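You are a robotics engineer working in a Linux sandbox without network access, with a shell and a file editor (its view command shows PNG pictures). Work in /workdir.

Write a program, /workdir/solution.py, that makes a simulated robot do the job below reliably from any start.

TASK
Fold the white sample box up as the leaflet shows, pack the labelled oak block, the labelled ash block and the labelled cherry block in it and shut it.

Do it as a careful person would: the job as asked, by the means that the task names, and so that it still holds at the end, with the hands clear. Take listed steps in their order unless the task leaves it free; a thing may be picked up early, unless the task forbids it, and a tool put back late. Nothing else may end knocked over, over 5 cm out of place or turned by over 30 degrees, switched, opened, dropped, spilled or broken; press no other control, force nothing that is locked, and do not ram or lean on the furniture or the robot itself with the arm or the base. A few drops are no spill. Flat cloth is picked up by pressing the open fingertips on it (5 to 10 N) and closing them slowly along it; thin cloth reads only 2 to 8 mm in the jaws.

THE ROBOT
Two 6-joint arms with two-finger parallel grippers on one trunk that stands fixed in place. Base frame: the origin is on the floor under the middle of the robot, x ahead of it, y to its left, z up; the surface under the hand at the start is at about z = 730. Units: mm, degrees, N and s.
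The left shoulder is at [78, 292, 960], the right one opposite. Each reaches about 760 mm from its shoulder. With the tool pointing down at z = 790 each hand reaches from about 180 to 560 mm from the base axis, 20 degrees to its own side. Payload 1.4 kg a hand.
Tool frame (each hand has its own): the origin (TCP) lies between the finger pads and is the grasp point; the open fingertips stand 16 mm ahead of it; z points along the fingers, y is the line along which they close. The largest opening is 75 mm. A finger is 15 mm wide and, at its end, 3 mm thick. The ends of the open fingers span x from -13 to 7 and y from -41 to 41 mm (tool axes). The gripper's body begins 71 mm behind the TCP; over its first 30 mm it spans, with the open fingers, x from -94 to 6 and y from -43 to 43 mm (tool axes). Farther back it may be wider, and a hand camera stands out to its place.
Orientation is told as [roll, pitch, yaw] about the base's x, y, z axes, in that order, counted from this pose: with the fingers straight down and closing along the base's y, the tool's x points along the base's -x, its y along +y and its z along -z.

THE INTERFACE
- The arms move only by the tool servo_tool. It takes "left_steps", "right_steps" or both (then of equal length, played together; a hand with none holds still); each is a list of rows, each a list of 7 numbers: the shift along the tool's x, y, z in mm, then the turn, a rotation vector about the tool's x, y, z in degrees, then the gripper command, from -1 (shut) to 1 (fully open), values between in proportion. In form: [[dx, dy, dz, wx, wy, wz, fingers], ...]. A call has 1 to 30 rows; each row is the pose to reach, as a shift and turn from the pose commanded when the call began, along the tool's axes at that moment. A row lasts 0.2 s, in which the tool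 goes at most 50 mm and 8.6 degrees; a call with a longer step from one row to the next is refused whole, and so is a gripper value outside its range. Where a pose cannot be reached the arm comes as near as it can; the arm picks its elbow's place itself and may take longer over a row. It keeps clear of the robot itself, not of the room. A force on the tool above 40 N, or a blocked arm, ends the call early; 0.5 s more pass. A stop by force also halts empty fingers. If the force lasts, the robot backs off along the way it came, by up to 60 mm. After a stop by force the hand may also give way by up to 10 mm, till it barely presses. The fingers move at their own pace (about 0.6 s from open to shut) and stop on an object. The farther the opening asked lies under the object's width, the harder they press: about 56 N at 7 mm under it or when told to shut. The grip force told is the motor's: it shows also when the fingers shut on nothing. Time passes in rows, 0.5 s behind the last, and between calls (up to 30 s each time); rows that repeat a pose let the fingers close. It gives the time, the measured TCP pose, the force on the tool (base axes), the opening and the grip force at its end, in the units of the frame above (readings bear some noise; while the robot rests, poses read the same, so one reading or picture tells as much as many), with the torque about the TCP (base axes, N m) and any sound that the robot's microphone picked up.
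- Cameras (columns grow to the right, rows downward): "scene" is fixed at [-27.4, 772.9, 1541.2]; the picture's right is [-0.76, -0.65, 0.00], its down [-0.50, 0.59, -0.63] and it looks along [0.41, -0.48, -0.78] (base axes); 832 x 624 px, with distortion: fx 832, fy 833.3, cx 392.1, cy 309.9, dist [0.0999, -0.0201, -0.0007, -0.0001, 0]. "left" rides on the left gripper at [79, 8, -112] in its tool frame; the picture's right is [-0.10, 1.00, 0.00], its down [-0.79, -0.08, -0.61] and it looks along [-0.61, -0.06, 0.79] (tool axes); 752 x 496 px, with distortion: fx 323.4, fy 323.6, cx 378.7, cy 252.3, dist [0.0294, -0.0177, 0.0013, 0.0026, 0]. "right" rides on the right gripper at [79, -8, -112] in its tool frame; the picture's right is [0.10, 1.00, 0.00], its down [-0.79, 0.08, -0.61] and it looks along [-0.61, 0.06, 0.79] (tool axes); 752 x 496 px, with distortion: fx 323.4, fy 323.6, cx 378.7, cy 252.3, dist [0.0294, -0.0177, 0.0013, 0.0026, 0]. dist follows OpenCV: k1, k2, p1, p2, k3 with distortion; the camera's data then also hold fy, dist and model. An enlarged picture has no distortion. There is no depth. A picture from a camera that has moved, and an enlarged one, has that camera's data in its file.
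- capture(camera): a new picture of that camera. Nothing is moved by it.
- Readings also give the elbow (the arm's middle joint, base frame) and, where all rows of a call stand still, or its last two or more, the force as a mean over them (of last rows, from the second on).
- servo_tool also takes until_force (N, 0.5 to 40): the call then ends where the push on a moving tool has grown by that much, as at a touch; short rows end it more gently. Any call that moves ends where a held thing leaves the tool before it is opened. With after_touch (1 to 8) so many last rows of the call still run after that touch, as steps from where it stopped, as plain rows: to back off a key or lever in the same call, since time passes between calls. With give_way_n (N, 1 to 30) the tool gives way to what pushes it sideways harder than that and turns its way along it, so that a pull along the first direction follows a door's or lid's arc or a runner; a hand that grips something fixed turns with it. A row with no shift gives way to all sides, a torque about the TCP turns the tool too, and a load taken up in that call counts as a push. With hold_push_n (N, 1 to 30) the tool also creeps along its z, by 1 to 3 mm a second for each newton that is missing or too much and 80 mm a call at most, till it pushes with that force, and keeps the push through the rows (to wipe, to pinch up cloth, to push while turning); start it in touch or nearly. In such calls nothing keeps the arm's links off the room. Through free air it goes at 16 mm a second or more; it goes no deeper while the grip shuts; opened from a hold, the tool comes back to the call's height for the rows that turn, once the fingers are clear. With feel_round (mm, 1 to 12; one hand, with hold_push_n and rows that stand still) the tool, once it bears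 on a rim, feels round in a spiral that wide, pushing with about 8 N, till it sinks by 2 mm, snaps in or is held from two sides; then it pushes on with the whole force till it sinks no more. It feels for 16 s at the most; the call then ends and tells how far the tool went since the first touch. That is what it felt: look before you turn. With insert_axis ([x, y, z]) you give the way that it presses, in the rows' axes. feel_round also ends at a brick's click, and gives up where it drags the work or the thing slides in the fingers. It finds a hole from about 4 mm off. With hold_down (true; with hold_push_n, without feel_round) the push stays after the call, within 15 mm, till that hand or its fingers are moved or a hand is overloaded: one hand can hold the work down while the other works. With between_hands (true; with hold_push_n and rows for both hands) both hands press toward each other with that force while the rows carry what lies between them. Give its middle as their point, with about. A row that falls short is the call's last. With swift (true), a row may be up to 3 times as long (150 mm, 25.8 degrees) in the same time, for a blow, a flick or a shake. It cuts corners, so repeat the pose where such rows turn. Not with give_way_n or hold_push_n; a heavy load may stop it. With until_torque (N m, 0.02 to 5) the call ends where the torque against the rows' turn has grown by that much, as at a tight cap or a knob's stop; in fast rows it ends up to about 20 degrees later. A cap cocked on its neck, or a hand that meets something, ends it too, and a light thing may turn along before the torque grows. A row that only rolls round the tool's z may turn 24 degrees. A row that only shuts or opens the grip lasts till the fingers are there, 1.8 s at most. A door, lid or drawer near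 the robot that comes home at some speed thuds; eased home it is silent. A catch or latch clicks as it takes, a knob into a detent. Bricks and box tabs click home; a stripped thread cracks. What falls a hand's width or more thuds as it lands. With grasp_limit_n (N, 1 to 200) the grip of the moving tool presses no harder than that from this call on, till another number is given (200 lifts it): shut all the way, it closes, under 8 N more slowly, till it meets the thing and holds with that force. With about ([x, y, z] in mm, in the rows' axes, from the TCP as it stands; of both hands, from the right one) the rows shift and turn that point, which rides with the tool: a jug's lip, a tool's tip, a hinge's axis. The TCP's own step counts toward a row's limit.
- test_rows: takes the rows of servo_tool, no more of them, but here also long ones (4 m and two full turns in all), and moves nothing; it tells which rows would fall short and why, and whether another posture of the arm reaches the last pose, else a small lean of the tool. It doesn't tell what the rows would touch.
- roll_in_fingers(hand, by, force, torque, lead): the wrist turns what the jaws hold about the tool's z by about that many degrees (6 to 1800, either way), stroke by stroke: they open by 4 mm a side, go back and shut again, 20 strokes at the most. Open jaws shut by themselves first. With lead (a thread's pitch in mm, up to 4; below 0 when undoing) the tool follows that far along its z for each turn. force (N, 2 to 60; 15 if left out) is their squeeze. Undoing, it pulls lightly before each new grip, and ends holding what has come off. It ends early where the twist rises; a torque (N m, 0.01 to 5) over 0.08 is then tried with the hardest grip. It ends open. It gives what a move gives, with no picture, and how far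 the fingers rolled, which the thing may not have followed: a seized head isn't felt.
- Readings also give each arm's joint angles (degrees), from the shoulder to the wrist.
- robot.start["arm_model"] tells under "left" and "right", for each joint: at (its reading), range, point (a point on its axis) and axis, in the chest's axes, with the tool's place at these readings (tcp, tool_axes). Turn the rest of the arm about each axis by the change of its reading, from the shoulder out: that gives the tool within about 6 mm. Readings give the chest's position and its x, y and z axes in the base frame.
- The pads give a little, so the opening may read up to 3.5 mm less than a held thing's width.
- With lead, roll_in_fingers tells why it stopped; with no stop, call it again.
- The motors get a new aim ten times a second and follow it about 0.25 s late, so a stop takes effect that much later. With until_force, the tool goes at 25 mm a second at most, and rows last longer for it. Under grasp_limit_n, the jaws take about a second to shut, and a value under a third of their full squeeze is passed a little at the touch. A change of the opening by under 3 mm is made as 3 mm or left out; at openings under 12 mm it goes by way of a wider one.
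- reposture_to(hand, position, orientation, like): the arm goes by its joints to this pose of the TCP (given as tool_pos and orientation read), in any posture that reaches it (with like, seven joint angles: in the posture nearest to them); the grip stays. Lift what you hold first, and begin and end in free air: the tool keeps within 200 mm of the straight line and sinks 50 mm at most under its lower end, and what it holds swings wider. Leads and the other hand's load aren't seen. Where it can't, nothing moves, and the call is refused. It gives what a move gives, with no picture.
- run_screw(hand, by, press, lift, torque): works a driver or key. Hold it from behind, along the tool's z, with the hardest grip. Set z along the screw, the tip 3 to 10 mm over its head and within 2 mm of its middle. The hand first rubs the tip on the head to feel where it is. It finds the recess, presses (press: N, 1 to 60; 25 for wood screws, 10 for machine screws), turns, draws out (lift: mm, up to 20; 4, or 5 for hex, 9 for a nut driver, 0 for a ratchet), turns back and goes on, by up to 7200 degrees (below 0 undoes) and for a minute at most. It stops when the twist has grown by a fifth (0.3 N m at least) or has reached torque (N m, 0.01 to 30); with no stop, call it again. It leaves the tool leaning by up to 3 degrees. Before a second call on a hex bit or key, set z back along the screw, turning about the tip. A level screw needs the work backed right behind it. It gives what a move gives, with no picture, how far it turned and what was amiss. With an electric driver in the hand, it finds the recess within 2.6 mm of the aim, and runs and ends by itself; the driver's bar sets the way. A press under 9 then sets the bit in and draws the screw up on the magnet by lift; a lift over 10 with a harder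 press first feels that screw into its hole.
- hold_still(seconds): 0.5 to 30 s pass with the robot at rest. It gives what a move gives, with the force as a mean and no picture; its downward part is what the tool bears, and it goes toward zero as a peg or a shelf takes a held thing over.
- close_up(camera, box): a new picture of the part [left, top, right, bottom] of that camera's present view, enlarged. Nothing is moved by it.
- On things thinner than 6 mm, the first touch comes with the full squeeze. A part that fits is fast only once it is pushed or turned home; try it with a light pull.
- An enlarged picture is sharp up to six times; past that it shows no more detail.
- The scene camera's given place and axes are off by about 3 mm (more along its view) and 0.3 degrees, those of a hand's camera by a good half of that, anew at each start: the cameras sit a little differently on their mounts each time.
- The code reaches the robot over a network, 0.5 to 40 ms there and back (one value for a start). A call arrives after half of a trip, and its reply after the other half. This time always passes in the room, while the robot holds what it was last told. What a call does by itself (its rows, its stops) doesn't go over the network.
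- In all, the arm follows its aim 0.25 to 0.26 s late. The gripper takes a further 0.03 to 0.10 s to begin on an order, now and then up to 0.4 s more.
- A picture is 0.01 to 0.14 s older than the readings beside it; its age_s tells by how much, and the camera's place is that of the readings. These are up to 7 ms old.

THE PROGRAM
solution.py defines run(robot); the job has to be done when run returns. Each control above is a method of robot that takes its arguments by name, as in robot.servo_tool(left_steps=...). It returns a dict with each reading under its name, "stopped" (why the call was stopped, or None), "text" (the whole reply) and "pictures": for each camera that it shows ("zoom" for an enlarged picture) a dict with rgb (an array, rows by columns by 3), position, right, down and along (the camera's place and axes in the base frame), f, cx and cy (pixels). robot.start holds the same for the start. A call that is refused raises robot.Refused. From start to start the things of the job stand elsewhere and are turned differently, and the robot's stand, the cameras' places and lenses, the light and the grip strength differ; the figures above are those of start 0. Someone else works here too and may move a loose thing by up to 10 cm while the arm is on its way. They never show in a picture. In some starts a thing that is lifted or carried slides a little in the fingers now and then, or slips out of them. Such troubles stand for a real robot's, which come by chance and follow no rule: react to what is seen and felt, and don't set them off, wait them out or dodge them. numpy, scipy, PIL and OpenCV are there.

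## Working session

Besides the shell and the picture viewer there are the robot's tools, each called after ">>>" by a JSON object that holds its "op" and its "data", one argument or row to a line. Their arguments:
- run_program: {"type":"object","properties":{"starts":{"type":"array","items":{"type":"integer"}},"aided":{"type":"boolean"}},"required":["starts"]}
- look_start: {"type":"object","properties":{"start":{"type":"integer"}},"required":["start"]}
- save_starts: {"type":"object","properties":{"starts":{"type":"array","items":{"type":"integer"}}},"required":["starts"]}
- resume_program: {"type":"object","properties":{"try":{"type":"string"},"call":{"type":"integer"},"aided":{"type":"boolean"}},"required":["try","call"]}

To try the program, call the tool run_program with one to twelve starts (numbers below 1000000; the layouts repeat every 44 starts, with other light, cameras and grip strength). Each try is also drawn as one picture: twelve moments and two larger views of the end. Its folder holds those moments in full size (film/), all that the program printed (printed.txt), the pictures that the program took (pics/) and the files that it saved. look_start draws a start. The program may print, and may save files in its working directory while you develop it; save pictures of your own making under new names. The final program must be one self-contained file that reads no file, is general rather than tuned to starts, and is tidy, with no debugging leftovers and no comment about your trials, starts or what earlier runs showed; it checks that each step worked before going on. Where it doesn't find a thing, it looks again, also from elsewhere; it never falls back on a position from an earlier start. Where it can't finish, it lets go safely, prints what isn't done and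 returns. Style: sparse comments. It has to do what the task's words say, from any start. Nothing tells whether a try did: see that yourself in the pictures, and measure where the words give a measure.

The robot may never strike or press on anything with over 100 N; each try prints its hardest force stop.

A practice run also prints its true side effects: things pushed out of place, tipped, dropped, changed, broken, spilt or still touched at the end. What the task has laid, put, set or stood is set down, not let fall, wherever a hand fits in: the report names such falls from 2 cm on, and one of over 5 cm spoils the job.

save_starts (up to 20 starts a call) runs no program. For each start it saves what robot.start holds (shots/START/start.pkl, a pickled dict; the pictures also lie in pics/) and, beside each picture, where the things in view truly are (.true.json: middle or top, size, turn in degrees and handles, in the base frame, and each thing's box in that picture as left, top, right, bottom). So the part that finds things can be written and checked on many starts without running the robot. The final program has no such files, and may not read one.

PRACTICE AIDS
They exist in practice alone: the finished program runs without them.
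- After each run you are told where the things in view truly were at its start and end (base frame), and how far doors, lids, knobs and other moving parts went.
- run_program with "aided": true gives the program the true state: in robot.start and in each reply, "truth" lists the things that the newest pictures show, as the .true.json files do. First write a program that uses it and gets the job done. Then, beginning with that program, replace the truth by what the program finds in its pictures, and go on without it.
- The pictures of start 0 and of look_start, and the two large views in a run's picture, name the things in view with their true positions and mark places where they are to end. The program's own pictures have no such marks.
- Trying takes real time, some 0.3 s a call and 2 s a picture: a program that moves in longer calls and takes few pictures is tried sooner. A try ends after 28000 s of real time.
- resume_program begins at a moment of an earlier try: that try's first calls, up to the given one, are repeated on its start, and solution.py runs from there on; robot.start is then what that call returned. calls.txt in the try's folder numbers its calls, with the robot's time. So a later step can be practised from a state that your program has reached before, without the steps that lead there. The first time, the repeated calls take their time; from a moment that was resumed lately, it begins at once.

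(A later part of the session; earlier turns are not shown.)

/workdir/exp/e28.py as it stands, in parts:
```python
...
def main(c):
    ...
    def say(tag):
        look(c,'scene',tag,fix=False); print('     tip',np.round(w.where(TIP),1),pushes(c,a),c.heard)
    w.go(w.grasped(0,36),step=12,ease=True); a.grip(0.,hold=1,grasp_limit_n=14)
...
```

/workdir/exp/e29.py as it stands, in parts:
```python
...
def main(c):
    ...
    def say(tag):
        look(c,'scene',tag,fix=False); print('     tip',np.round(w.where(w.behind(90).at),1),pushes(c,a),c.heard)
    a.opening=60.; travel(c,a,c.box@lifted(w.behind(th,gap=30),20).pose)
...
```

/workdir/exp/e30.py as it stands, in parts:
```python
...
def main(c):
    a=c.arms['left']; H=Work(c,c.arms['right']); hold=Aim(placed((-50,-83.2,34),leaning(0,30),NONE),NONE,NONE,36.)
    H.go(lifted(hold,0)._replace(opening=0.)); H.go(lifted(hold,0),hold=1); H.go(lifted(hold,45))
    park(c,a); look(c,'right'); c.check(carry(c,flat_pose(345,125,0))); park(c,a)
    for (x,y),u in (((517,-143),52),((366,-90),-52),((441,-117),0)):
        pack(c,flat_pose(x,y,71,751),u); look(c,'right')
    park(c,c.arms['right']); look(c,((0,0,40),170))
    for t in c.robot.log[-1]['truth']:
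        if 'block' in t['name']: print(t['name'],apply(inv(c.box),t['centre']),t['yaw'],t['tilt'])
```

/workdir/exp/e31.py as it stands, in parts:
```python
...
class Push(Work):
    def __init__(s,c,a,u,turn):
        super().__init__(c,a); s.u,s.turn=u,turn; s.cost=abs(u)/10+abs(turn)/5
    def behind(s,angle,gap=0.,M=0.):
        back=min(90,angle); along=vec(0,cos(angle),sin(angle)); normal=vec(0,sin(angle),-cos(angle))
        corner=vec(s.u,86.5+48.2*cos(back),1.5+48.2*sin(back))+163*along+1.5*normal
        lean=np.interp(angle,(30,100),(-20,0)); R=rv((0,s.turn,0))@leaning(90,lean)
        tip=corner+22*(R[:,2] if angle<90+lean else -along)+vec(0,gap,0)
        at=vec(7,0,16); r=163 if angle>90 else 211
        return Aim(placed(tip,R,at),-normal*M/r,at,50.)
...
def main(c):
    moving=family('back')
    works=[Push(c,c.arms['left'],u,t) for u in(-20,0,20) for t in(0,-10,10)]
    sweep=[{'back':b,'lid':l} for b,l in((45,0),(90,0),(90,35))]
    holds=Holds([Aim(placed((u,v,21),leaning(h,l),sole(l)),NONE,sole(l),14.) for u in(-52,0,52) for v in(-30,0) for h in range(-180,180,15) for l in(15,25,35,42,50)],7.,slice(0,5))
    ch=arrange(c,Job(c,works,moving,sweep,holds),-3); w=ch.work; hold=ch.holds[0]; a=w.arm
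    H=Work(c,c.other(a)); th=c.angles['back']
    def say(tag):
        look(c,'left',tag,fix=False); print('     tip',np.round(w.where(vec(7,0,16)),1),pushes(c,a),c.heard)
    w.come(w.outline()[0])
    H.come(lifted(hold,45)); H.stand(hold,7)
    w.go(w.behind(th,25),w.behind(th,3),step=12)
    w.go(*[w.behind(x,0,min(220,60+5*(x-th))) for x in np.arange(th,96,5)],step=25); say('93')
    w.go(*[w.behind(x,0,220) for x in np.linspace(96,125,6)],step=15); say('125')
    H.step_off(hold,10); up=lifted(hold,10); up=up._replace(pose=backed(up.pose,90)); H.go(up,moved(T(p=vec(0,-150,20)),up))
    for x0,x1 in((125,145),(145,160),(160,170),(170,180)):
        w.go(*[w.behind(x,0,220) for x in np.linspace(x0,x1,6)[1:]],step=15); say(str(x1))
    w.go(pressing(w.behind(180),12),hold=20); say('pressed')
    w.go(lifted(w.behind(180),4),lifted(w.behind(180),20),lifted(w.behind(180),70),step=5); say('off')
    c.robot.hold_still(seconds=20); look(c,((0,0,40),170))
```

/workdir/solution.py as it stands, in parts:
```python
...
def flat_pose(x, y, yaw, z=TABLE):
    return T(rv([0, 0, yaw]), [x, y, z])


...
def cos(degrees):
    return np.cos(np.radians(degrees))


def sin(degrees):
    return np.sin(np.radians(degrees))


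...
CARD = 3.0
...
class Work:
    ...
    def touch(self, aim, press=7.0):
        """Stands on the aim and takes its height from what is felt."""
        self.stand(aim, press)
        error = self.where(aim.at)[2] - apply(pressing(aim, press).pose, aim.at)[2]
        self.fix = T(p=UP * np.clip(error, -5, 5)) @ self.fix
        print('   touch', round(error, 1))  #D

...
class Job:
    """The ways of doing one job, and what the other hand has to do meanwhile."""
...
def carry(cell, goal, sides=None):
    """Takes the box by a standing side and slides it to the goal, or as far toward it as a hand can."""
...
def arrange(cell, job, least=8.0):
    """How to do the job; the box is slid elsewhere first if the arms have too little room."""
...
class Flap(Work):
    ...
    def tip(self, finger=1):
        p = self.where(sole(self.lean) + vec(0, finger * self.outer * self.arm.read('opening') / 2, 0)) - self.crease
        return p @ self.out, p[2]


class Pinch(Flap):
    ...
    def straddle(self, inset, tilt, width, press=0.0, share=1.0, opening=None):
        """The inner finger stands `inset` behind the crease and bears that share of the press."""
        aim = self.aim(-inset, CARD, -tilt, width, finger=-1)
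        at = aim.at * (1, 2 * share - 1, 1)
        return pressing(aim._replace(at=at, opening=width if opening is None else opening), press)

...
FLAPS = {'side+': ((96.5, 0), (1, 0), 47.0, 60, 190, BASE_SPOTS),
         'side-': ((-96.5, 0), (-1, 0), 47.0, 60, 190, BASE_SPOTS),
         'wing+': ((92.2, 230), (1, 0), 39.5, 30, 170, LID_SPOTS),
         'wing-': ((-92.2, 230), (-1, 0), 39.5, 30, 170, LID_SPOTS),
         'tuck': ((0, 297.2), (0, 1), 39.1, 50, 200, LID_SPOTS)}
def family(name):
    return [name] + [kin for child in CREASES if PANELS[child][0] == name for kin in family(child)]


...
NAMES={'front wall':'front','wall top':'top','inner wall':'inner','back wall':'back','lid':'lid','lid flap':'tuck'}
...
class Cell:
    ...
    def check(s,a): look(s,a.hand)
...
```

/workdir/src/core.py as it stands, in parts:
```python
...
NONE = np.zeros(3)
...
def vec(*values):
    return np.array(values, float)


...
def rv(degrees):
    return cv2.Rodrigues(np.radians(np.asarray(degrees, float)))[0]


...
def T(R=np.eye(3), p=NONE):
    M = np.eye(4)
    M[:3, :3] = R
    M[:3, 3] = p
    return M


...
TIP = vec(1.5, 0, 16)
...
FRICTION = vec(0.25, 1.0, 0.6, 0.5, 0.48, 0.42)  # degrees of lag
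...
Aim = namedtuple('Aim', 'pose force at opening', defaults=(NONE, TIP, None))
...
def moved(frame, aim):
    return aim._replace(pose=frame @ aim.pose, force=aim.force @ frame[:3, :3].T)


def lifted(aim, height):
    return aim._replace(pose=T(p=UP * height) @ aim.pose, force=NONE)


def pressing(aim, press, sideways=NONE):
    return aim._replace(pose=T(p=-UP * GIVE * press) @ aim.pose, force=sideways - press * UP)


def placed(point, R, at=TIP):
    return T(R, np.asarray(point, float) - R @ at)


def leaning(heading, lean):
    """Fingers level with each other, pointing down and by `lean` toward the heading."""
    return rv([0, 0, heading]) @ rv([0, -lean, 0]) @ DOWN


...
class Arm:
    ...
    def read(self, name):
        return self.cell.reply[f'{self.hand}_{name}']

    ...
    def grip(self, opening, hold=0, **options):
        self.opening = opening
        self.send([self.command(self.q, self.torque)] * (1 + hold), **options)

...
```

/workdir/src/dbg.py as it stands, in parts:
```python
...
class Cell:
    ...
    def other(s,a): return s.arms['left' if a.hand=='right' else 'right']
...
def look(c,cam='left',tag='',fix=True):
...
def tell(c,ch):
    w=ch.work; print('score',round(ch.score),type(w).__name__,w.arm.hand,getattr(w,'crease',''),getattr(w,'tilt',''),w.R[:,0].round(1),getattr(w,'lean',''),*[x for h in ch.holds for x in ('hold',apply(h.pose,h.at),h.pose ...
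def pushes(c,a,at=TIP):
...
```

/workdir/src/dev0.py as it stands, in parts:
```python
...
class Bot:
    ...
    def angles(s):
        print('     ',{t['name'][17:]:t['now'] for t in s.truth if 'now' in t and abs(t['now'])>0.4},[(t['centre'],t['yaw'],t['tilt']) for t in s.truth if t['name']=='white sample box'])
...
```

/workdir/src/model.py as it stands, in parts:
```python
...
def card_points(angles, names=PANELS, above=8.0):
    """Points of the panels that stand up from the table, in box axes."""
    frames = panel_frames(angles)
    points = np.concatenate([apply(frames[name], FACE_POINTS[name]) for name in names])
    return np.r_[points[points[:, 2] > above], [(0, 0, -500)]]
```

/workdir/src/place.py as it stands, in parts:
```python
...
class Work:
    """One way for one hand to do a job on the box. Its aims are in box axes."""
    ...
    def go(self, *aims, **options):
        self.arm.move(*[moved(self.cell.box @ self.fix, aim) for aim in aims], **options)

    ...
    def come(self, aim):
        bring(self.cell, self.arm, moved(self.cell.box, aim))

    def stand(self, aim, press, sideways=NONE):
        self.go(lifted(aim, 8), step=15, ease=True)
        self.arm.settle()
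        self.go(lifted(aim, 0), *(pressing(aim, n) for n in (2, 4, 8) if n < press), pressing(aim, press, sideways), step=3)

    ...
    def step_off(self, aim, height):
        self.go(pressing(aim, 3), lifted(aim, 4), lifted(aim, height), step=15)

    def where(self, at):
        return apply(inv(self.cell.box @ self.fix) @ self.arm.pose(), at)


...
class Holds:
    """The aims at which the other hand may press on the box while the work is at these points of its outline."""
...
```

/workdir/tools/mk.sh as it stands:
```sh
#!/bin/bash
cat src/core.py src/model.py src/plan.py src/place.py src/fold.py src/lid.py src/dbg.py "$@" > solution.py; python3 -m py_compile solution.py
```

```bash
cd /workdir && python3 - <<'E'
s=open('exp/e31.py').read()
s=s.replace("def __init__(s,c,a,u,turn):","def __init__(s,c,a,u,turn,head):").replace("s.u,s.turn=u,turn;","s.u,s.turn,s.head=u,turn,head;")
s=s.replace("lean=np.interp(angle,(30,100),(-20,0)); R=rv((0,s.turn,0))@leaning(90,lean)","lean=np.interp(angle,(30,110),(-24,0)); R=rv((lean,s.turn,0))@leaning(s.head,0)")
s=s.replace("+vec(0,gap,0)","+vec(0,gap,0)+4*normal").replace("at=vec(7,0,16); r","at=TIP; r").replace("at,50.)","at,0.)")
s=s.replace("[Push(c,c.arms['left'],u,t) for u in(-20,0,20) for t in(0,-10,10)]","[Push(c,c.arms['left'],u,t,h) for u in(-30,0,30) for t in(0,-15,15) for h in(0,30,60,90,120,150,180)]")
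a=s.index("    holds=Holds("); b=s.index("    ch=arrange")
s=s[:a]+"    holds=Holds([Aim(placed((u,-83.2,42),leaning(h,l),NONE),NONE,NONE,28.) for u in(-55,0,55) for h in(0,180) for l in(-45,-30,-15,0,15,30,45)],5.,slice(0,5),card_points({**c.angles,'back':90,'lid':35},moving))\n"+s[b:]
s=s.replace("H.come(lifted(hold,45)); H.stand(hold,7)","H.come(lifted(hold,45)); H.go(lifted(hold,25),lifted(hold,0),step=15,ease=True); H.arm.grip(0.,grasp_limit_n=40); H.go(pressing(hold,5)._replace(opening=0.))")
a=s.index("    H.step_off("); b=s.index("    for x0,x1")
s=s[:a]+"    H.go(lifted(hold,0)._replace(opening=0.)); H.go(lifted(hold,0),hold=1); H.go(lifted(hold,32),moved(T(p=vec(0,-160,0)),lifted(hold,40)))\n"+s[b:]
s=s.replace("w.where(vec(7,0,16))","w.where(TIP)").replace("H=Work(c,c.other(a));","print(w.u,w.turn,w.head); H=Work(c,c.other(a));").replace("look(c,'left',tag","look(c,'scene',tag")
open('exp/e31.py','w').write(s)
E
sed -i "s/w.R\[:,0\].round(1),/getattr(w,'R',np.eye(3))[:,0].round(1),/" src/dbg.py; tools/mk.sh exp/e31.py && python3 tools/fake.py | grep -v tip
```

```text
score 24 Push left   [1. 0. 0.]  hold [ 55.  -83.2  42. ] [ 0.3  0.  -1. ] -5.0
0 -15 60
747 93  
749 125  
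754 145  
756 160  
758 170  
760 180  
762 pressed  
764 off  
766   
calls 17 time 38 cpu 0.7
```

>>> {"op": "resume_program", "data": {
  "try": "064_start0",
  "call": 739,
  "aided": true
}}

```text
start 0: the program ran to its end; ended at 1639 s after 27 calls; force stops 0; side effects: sample box lid is still touched; picture: runs/065_start0/film.png
truly, at the start (base frame, mm): white sample box middle [336.0, 246.0, 731.0], turned -7.0 degrees; labelled oak block middle [517.0, -143.0, 751.0], turned 71.0 degrees; white sample box inside top [336.0, 248.0, 733.0], turned -7.0 degrees; labelled ash block middle [441.0, -117.0, 751.0], turned 71.0 degrees; labelled cherry block middle [366.0, -90.0, 751.0], turned 71.0 degrees; order board middle [441.0, -117.0, 736.0], turned 71.0 degrees; white sample box inner wall middle [317.0, 82.0, 731.0], turned to 0.0 degrees (shut 90.0, open 0.0); white sample box front wall middle [324.0, 136.0, 731.0], turned to -0.0 degrees (shut 90.0, open 0.0); white sample box wall top middle [320.0, 109.0, 731.0], turned to -0.0 degrees (shut 90.0, open 0.0); white sample box left front ear middle [204.0, 148.0, 731.0], turned to -0.0 degrees (shut 90.0, open 0.0); white sample box left side middle [216.0, 260.0, 731.0], turned to 0.0 degrees (shut 90.0, open 0.0); white sample box right front ear middle [443.0, 121.0, 731.0], turned to -0.0 degrees (shut 90.0, open 0.0); white sample box right side middle [456.0, 232.0, 731.0], turned to 0.0 degrees (shut 90.0, open 0.0); white sample box back wall middle [349.0, 356.0, 731.0], turned to -0.0 degrees (shut 90.0, open 0.0); white sample box left back ear middle [229.0, 369.0, 731.0], turned to 0.0 degrees (shut 90.0, open 0.0); white sample box right back ear middle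 [469.0, 342.0, 731.0], turned to 0.0 degrees (shut 90.0, open 0.0)
truly, at the end (base frame, mm): white sample box middle [359.0, 126.0, 731.0], turned 0.0 degrees; labelled oak block middle [409.0, 122.0, 742.0], turned 89.0 degrees; white sample box inside top [359.0, 127.0, 733.0], turned 0.0 degrees; labelled cherry block middle [307.0, 120.0, 742.0], turned 90.0 degrees; white sample box lid flap middle [360.0, 70.0, 842.0], turned to 101.0 degrees (shut 90.0, open 0.0); order board middle [441.0, -117.0, 736.0], turned 71.0 degrees; white sample box lid middle [359.0, 147.0, 820.0], turned to 66.7 degrees (shut 90.0, open 0.0); white sample box wall top middle [360.0, 42.0, 780.0], turned to 81.2 degrees (shut 90.0, open 0.0); white sample box inner wall middle [360.0, 46.0, 757.0], turned to 97.8 degrees (shut 90.0, open 0.0); white sample box front wall middle [360.0, 39.0, 756.0], turned to 89.5 degrees (shut 90.0, open 0.0); white sample box left lid wing middle [269.0, 135.0, 805.0], turned to 95.1 degrees (shut 90.0, open 0.0); white sample box right lid wing middle [451.0, 135.0, 805.0], turned to 91.1 degrees (shut 90.0, open 0.0); white sample box left side middle [263.0, 125.0, 756.0], turned to 89.4 degrees (shut 90.0, open 0.0); white sample box right side middle [455.0, 126.0, 756.0], turned to 91.5 degrees (shut 90.0, open 0.0); white sample box back wall middle [359.0, 215.0, 756.0], turned to 83.5 degrees (shut 90.0, open 0.0); white sample box left back ear middle [289.0, 209.0, 756.0], turned to 89.1 degrees (shut 90.0, open 0.0)
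truly, parts that move: white sample box inner wall turns from 90 (shut) to 0 (open) degrees: 0 at the start, 0 to 98.8 on the way, 97.8 at the end; white sample box front wall turns from 90 (shut) to 0 (open) degrees: -0 at the start, -0 to 89.7 on the way, 89.5 at the end; white sample box wall top turns from 90 (shut) to 0 (open) degrees: -0 at the start, -0 to 81.8 on the way, 81.2 at the end; white sample box left front ear turns from 90 (shut) to 0 (open) degrees: -0 at the start, -0 to 89.6 on the way, 89.6 at the end; white sample box left side turns from 90 (shut) to 0 (open) degrees: 0 at the start, 0 to 89.8 on the way, 89.4 at the end; white sample box right front ear turns from 90 (shut) to 0 (open) degrees: -0 at the start, -0 to 89.6 on the way, 89.6 at the end; white sample box right side turns from 90 (shut) to 0 (open) degrees: 0 at the start, 0 to 91.6 on the way, 91.5 at the end; white sample box back wall turns from 90 (shut) to 0 (open) degrees: -0 at the start, -0 to 90.5 on the way, 83.5 at the end
score 24 Push left   [1. 0. 0.]  hold [ 55.  -83.2  42. ] [ 0.3  0.  -1. ] -5.0
0 -15 60
747 93 front=90 inner=99 -fe=90 -wing=95 lid=8 lid flap=101 +fe=90 +wing=91 +side=92 wall top=82 (360, 126, 731, 0, 0)
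     tip [  3.   82.4 194.3] [ 0.4 -1.7 -3.8] 
749 125 lid=33 
     tip [  0.   10.8 168.9] [ 0.7 -1.5 -2.5] 
754 145 -side=89 lid=53 
     tip [ -1.4 -24.9 134.1] [ 1.3 -2.  -6.3] 
756 160 lid=68 
     tip [ -2.  -42.7 101.9] [ 1.3 -1.7 -6.8] 
758 170 lid=79 
     tip [ -2.8 -49.1  77.7] [ 1.3 -1.7 -6.5] 
760 180 lid=89 
     tip [ -3.5 -51.7  51.7] [ 1.2 -1.3 -6.1] 
762 pressed lid=92 (359, 126, 731, 0, 0)
     tip [ -8.1 -47.7  43.5] [  0.1  -0.2 -12.2] 
764 off lid=68 
     tip [  2.3 -54.6 129.3] [-0.7  0.3  2.4] 
  !! 766 None {'2.38 times; it has an f, cx and cy of its own': ''}
766
```

```bash
cd /workdir
for r in 015 023 057; do echo == $r; cat runs/${r}_start0/printed.txt | cut -c1-170 | head -42; done
```

```text
== 015
4 right side  ([336.0, 246.0, 731.0], -7.0, 0)
10 shut l at [78.8 -4.4 -1.6] err [ 2.8 -4.4 -4.5] F [ -3.7   0.4 -22.7] g 67.0 16.2
11 top 65.6 l at [72.5 -4.  -1.7] err [-4.  -4.  -4.7] F [ -2.5  -1.3 -21.7] g 65.0 14.1
12  +side=25 ([337.0, 246.0, 731.0], -7.0, 0)
15  +side=7 ([335.0, 246.0, 732.0], -7.0, 0)
  !! 20 stopped in row 5 (left hand): the force on the tool passed its limit at 40 N (the readings are from after the stop); the commanded pose is now the measured one {}
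21 shut l at [79.9 -4.2 -1.5] err [ 2.2 -4.2 -4.4] F [ -3.1   0.  -23.6] g 63.0 9.5
  !! 22 stopped in row 10 (left hand): the arm was blocked (hand on something outside); the commanded pose is now the measured one {}
22 top 59.1 l at [85.5 -3.4  0.7] err [0. 0. 0.] F [ 0.2 -2.  -2.1] g 48.1 0.1
23  +side=17 ([328.0, 248.0, 732.0], -7.0, 0)
26  +side=17 ([322.0, 249.0, 732.0], -8.0, 0)
32 shut l at [70.8 -2.3 -1.5] err [-3.4 -2.3 -4.5] F [ -1.3   0.3 -21.9] g 66.6 11.3
  !! 33 stopped in row 10 (left hand): the arm was blocked (hand on something outside); the commanded pose is now the measured one {}
33 top 58.9 l at [60.  -4.6  2.1] err [0. 0. 0.] F [ 0.4 -0.7 -2.8] g 47.8 0.0
34  +side=19 ([290.0, 253.0, 732.0], -10.0, 0)
37  +side=19 ([291.0, 253.0, 731.0], -10.0, 0)
42 right lid wing +side=19 ([291.0, 253.0, 731.0], -10.0, 0)
48 shut l at [ 72.7 227.6  -0.9] err [ 1.  -2.4 -3.5] F [  2.6   2.9 -21.1] g 51.8 5.7
49 top 51.0 l at [ 60.1 228.6  -3.4] err [-19.8  -1.4  -6.4] F [ -0.9  -0.2 -21.5] g 25.3 0.1
50  +side=19 ([292.0, 253.0, 732.0], -10.0, 0)
53  +side=19 ([293.0, 253.0, 732.0], -10.0, 0)
  !! 58 stopped in row 9 (left hand): the force on the tool passed its limit at 48 N (the readings are from after the stop); the commanded pose is now the measured one {}
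59 shut l at [ 72.7 233.5  -1. ] err [ 7.3  3.5 -3.9] F [  2.2  -0.1 -23.2] g 64.6 6.1
60 top 59.2 l at [ 57.9 234.7  -6.5] err [-9.2  4.7 -9.5] F [ -0.6  -1.5 -19.2] g 28.1 0.1
61  +wing=0 +side=19 ([295.0, 254.0, 732.0], -11.0, 0)
64  +wing=0 +side=19 ([297.0, 254.0, 732.0], -11.0, 0)
70 shut l at [ 67.4 232.3  -1.3] err [ 2.8  2.3 -4.2] F [ -1.7  -0.2 -24.4] g 66.2 6.5
71 top 60.2 l at [ 54.  231.6  -6.1] err [-11.5   1.6  -9.1] F [  1.8  -0.7 -22. ] g 31.9 0.0
72  +side=19 ([298.0, 254.0, 732.0], -11.0, 0)
75  +side=19 ([300.0, 254.0, 732.0], -12.0, 0)
79 left lid wing  ([300.0, 254.0, 732.0], -12.0, 0)
85 shut l at [-69.6 228.   -1.3] err [-5.2 -2.  -4.2] F [  1.4   1.9 -28.5] g 66.5 14.4
86 top 64.3 l at [-67.2 228.9   0.1] err [-2.  -1.1 -2.9] F [  2.9   2.1 -28.1] g 64.1 9.0
87  -wing=29 ([299.0, 255.0, 732.0], -12.0, 0)
90  -wing=10 ([298.0, 255.0, 732.0], -12.0, 0)
96 shut l at [-64.8 230.4  -0.7] err [-2.8  0.4 -3.7] F [  1.9   1.1 -27.3] g 70.2 15.0
97 top 59.5 l at [-58.3 230.4  -0.7] err [ 2.5  0.4 -3.7] F [  9.5   3.5 -26.2] g 57.7 7.6
98  -wing=68 ([298.0, 255.0, 732.0], -12.0, 0)
101  -wing=32 ([302.0, 253.0, 732.0], -13.0, 0)
107 shut l at [-65.1 230.9  -0.8] err [-2.9  1.  -3.7] F [  0.1   1.  -26.9] g 66.0 6.8
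108 top 40.5 l at [-53.  230.5  -3.1] err [ 6.5  0.5 -6.1] F [  8.6   2.1 -24.7] g 29.2 0.2
109  -wing=114 ([301.0, 253.0, 732.0], -13.0, 0)
== 023
dragged [384.9 237.2] 0.20282973983012903
dragged [387.2 237.3] 0.30110936876181094
11   ([381.0, 239.0, 732.0], -3.0, 0)
side+ [27. 27.]
14   ([381.0, 239.0, 732.0], -3.0, 0)
19 shut l at [78.6  3.2 -1.8] err [ 1.5  3.2 -4.7] F [ -0.    0.2 -20.9] g 66.8 11.7
20 top 65.7 l at [76.3  4.  -0.9] err [-0.4  4.  -3.9] F [ -3.3  -0.3 -19.6] g 65.2 12.0
21  +side=22 ([381.0, 239.0, 731.0], -3.0, 0)
25  +side=5 ([381.0, 239.0, 732.0], -3.0, 0)
30 shut l at [75.2  2.2 -1.4] err [ 0.3  2.2 -4.4] F [ -3.8  -0.3 -18.3] g 70.9 2.9
31 top 63.6 l at [62.   4.6 -8.4] err [-10.4   4.6 -11.5] F [-5.3 -0.1 -7.9] g 27.2 0.0
32  +side=12 ([375.0, 242.0, 731.0], -3.0, 0)
  !! 33 stopped in row 3 (left hand): the arm was blocked (hand on something outside); the commanded pose is now the measured one {}
36  +side=12 ([369.0, 244.0, 732.0], -4.0, 0)
41 shut l at [72.4  5.2 -1.5] err [-0.5  5.2 -4.6] F [ -2.9  -0.8 -20.4] g 73.1 8.6
  !! 42 stopped in row 19 (left hand): the arm was blocked (hand on something outside); the commanded pose is now the measured one {}
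42 top 62.2 l at [61.9  8.7 -3.8] err [0. 0. 0.] F [ 1.9 -0.4  0.2] g 13.0 0.0
43  +side=18 ([349.0, 249.0, 732.0], -4.0, 0)
47  +side=18 ([347.0, 249.0, 732.0], -4.0, 0)
52 shut l at [72.5  2.9 -1. ] err [-1.   2.9 -4. ] F [ -3.6   0.4 -18.1] g 69.4 9.1
53 top 57.9 l at [62.6  7.8 -2.8] err [-9.2  7.8 -5.9] F [ -1.7   0.9 -11.6] g 40.9 18.3
54  +side=55 ([322.0, 255.0, 731.0], -4.0, 0)
58  +side=26 ([322.0, 255.0, 732.0], -4.0, 0)
side- [-25. -14.]
  !! 59 None {'left hand out of reach, approached as far as the arm can': "row 10 (row 10: the arm would meet the robot's body; short by 17.0 mm and 0.0 degrees)"}
Traceback (most recent call last):
  File "solution.py", line 703, in run
    try: main(Cell(spy,RESUME))
         ~~~~^^^^^^^^^^^^^^^^^^
  File "solution.py", line 719, in main
    one(c,L,'side-',(-96.5,0),(-1,0),47,3,18,34,155)
    ~~~^^^^^^^^^^^^^^^^^^^^^^^^^^^^^^^^^^^^^^^^^^^^^
  File "solution.py", line 708, in one
    hover(c,a,h.straddle(22,0,75)); look(c,a.hand)
    ~~~~~^^^^^^^^^^^^^^^^^^^^^^^^^
  File "solution.py", line 515, in hover
    travel(cell, arm, T(p=UP * height) @ aim.pose)
    ~~~~~~^^^^^^^^^^^^^^^^^^^^^^^^^^^^^^^^^^^^^^^^
== 057
score 15 Roll right [ 15.  -86.5   0. ] 0 [-1.  0.  0.] 0 hold [ 0. 65.  3.] [ 0.1 -0.6 -0.8] -18.0
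408 rolled r at [ 16.2 -51.   29.2] err [1.2 5.2 3.4] F [ -4.1 -13.1  -4.2] g 46.6 0.0
409  front=91 inner=24 -be=80 -fe=92 -side=90 +be=87 +fe=92 +side=90 wall top=98 (324, 205, 731, -18, 0)
  !! 410 stopped in row 5 (right hand): the held thing left the tool; the commanded pose is now the measured one {}
   hard [-16.7  22.7] 16.7 48.2
   hard [-16.5  22.7] 16.4 46.3
   hard [-14.5  21.1] 14.6 36.1
   hard [-9.3 24.2] 8.5 50.8
  !! 417 None {'heard': 'click, click'}
   down [-7.3 15.4] 9.4 11.3
422  front=90 inner=99 -fe=90 +fe=90 wall top=80 (325, 206, 732, -18, 0)
   searched 76 3 (array([390., 100.]), 0)
   carry left 2.5 22.8
435  +side=92 (381, 104, 732, 0, 0)
   searched 88 3 (array([390., 100.]), 0)
   carry left 2.5 23.2
445  -side=92 (398, 97, 732, 0, 0)
   searched 85 6 False
score 3 Pinch left [ 92.2 260.    0. ] 0 [-0. -1.  0.] 0
   touch -1.8
   level -0.9 [41.7 -2.5] [-32.1   1.7]
   shut 63.2 10.9 [39.8 -2.4] [-23.3   0.1]
   top 59.2 9.8 [36.  13.8]
454  +wing=23 
456  +wing=6 
score 3 Hook left [ 92.2 260.    0. ] 8 [-0.  -1.   0.2] -10 hold [-35. 160.   3.] [ 0.5  0.5 -0.7] -12.0
   touch -1.6
469  +wing=14 (410, 106, 732, 7, 0)
   over [17.1  5.5] [-7.6 -1.6 -4.6]
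471   
474   (411, 106, 732, 7, 0)
score 8 Hook left [ 92.2 260.    0. ] 8 [-0.  -1.   0.2] -10 hold [-35. 160.   3.] [ 0.6  0.3 -0.7] -12.0
486  +wing=103 (415, 109, 732, 9, 0)
   over [-9.6 10.2] [-4.3 -0.2 -8.4]
488  +wing=89 
491  +wing=58 (417, 111, 732, 11, 0)
   searched 100 3 (array([390., 100.]), 0)
   carry left 2.5 23.2
502   (398, 98, 732, 0, 0)
score 3 Hook left [ 92.2 260.    0. ] 8 [-0.  -1.   0.2] -10 hold [-35. 160.   3.] [ 0.5  0.5 -0.7] -12.0
514  +wing=90 (400, 99, 732, 1, 0)
   over [-3.6  8.3] [-5.1  0.6 -6.4]
```

```bash
cd /workdir && cat > exp/e32.py <<'E'
RESUME=('057_start0',422)
class Curl(Pinch):
    def outline(s):
        inset,wide=s.WIDTH-s.length,s.WIDTH+8
        return [lifted(s.straddle(inset,0,wide),45),s.straddle(inset,-3,wide,s.PRESS),s.straddle(inset,18,s.WIDTH,s.PRESS),s.straddle(inset,30,50,s.PRESS)]
    def run(s,a0,a1,N,G0,G1,pull,name):
        L,wide=s.length,74.; inset=min(s.WIDTH-L*cos(a0),42); c=s.cell
        def say(tag):
            c.robot.capture(camera=s.arm.hand); tr={NAMES.get(t['name'][17:]):t.get('now') for t in c.robot.log[-1]['truth']}; b=[t for t in c.robot.log[-1]['truth'] if t['name']=='white sample box']
            o,i=s.tip(),s.tip(-1); print('  ',tag,'a',tr.get(name),'w',s.arm.read('opening'),s.arm.read('grasp_force'),'in',np.round(i,1),'out',np.round(o,1),'tilt',round(np.degrees(np.arctan2(o[1]-i[1],o[0]-i[0]))),b and b[0]['centre'][:2])
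        s.come(lifted(s.straddle(inset,0,wide),45))
        s.touch(s.straddle(inset,-np.degrees(CARD/wide),wide,share=0.5),12)
        level=np.degrees((s.tip()[1]-s.tip(-1)[1]+CARD)/wide)
        def flat(width,press,opening=None): return s.straddle(inset,level-np.degrees(CARD/width),width,press,0.85,opening)
        s.go(flat(wide,N)); s.go(flat(s.WIDTH,N,0),hold=6,grasp_limit_n=G0); say('shut')
        held=s.arm.read('opening'); foot=-s.tip(-1)[0]; back=held-L*cos(a0)-1.5*sin(a0)
        def geo(a): return vec(back+L*cos(a)+1.5*sin(a),L*sin(a)-1.5)
        E=geo(a0); t0=-np.degrees(CARD/held); bite=E[1]*cos(t0)-E[0]*sin(t0)
        prev=a0
        for a in np.linspace(a0,a1,int((a1-a0)/11)+2)[1:]:
            aims=[]
            for x in np.linspace(prev,a,4)[1:]:
                E=geo(x); t=min(30,np.degrees(np.arctan2(E[1],E[0])-np.arcsin(bite/np.linalg.norm(E)))); w=E@vec(cos(t),sin(t))
                aim=s.straddle(foot,level+t,w,N,min(1,0.85+(x-a0)/20),0 if x<75 else max(w-1.5,0))
                aims.append(aim._replace(force=aim.force-pull*s.out*min(1,(t+3)/15)))
            s.go(*aims,hold=1,grasp_limit_n=float(np.interp(t,(5,18),(G0,G1)))); say('%d t%d w%d'%(a,t,w)); prev=a
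        c.robot.hold_still(seconds=3); say('dwell')
        s.go(s.straddle(foot+1,t,w+6,8),s.straddle(foot+1,t/2,wide,5),lifted(s.straddle(foot+1,0,wide),6),lifted(s.straddle(foot-8,0,wide),55))
def curl(c,name,*par):
    crease,out,length,span,moment,_=FLAPS[name]
    for k in range(3):
        a0=max(0,c.angles[name])
        if a0>48: return
        works=[Curl(c,arm,crease,out,length,sh,fl,0) for arm in c.arms.values() for sh in np.linspace(-span,span,3) for fl in(1,-1)]
        w=arrange(c,Job(c,works,family(name)),3).work
        w.run(a0,48 if a0<15 else 112,*par,name); c.check(w.arm)
def main(c):
    c.check(carry(c,flat_pose(385,170,0)))
    curl(c,'wing-',22,10,6,2)
    curl(c,'wing+',22,10,6,2)
    curl(c,'tuck',26,12,9,4)
E
tools/mk.sh exp/e32.py && sed -i "s/c.robot.log\[-1\]\['truth'\]/[]/g" solution.py && python3 tools/fake.py | grep -v '^   '; tools/mk.sh exp/e32.py
```

```text
433   
score 16 Curl left [-92.2 260.    0. ] 0 [-0. -1.  0.] 0Traceback (most recent call last):
  File "/workdir/tools/fake.py", line 31, in <module>
    import os; os.chdir('/tmp'); t=time.time(); r=R(); G['run'](r); print('calls',r.n,'time',round(r.r['time']),'cpu',round(time.time()-t,1))
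                                                       ~~~~~~~~^^^
  File "<string>", line 1341, in run
  File "<string>", line 1382, in main
  File "<string>", line 1379, in curl
  File "<string>", line 1361, in run
ZeroDivisionError: float division by zero
```

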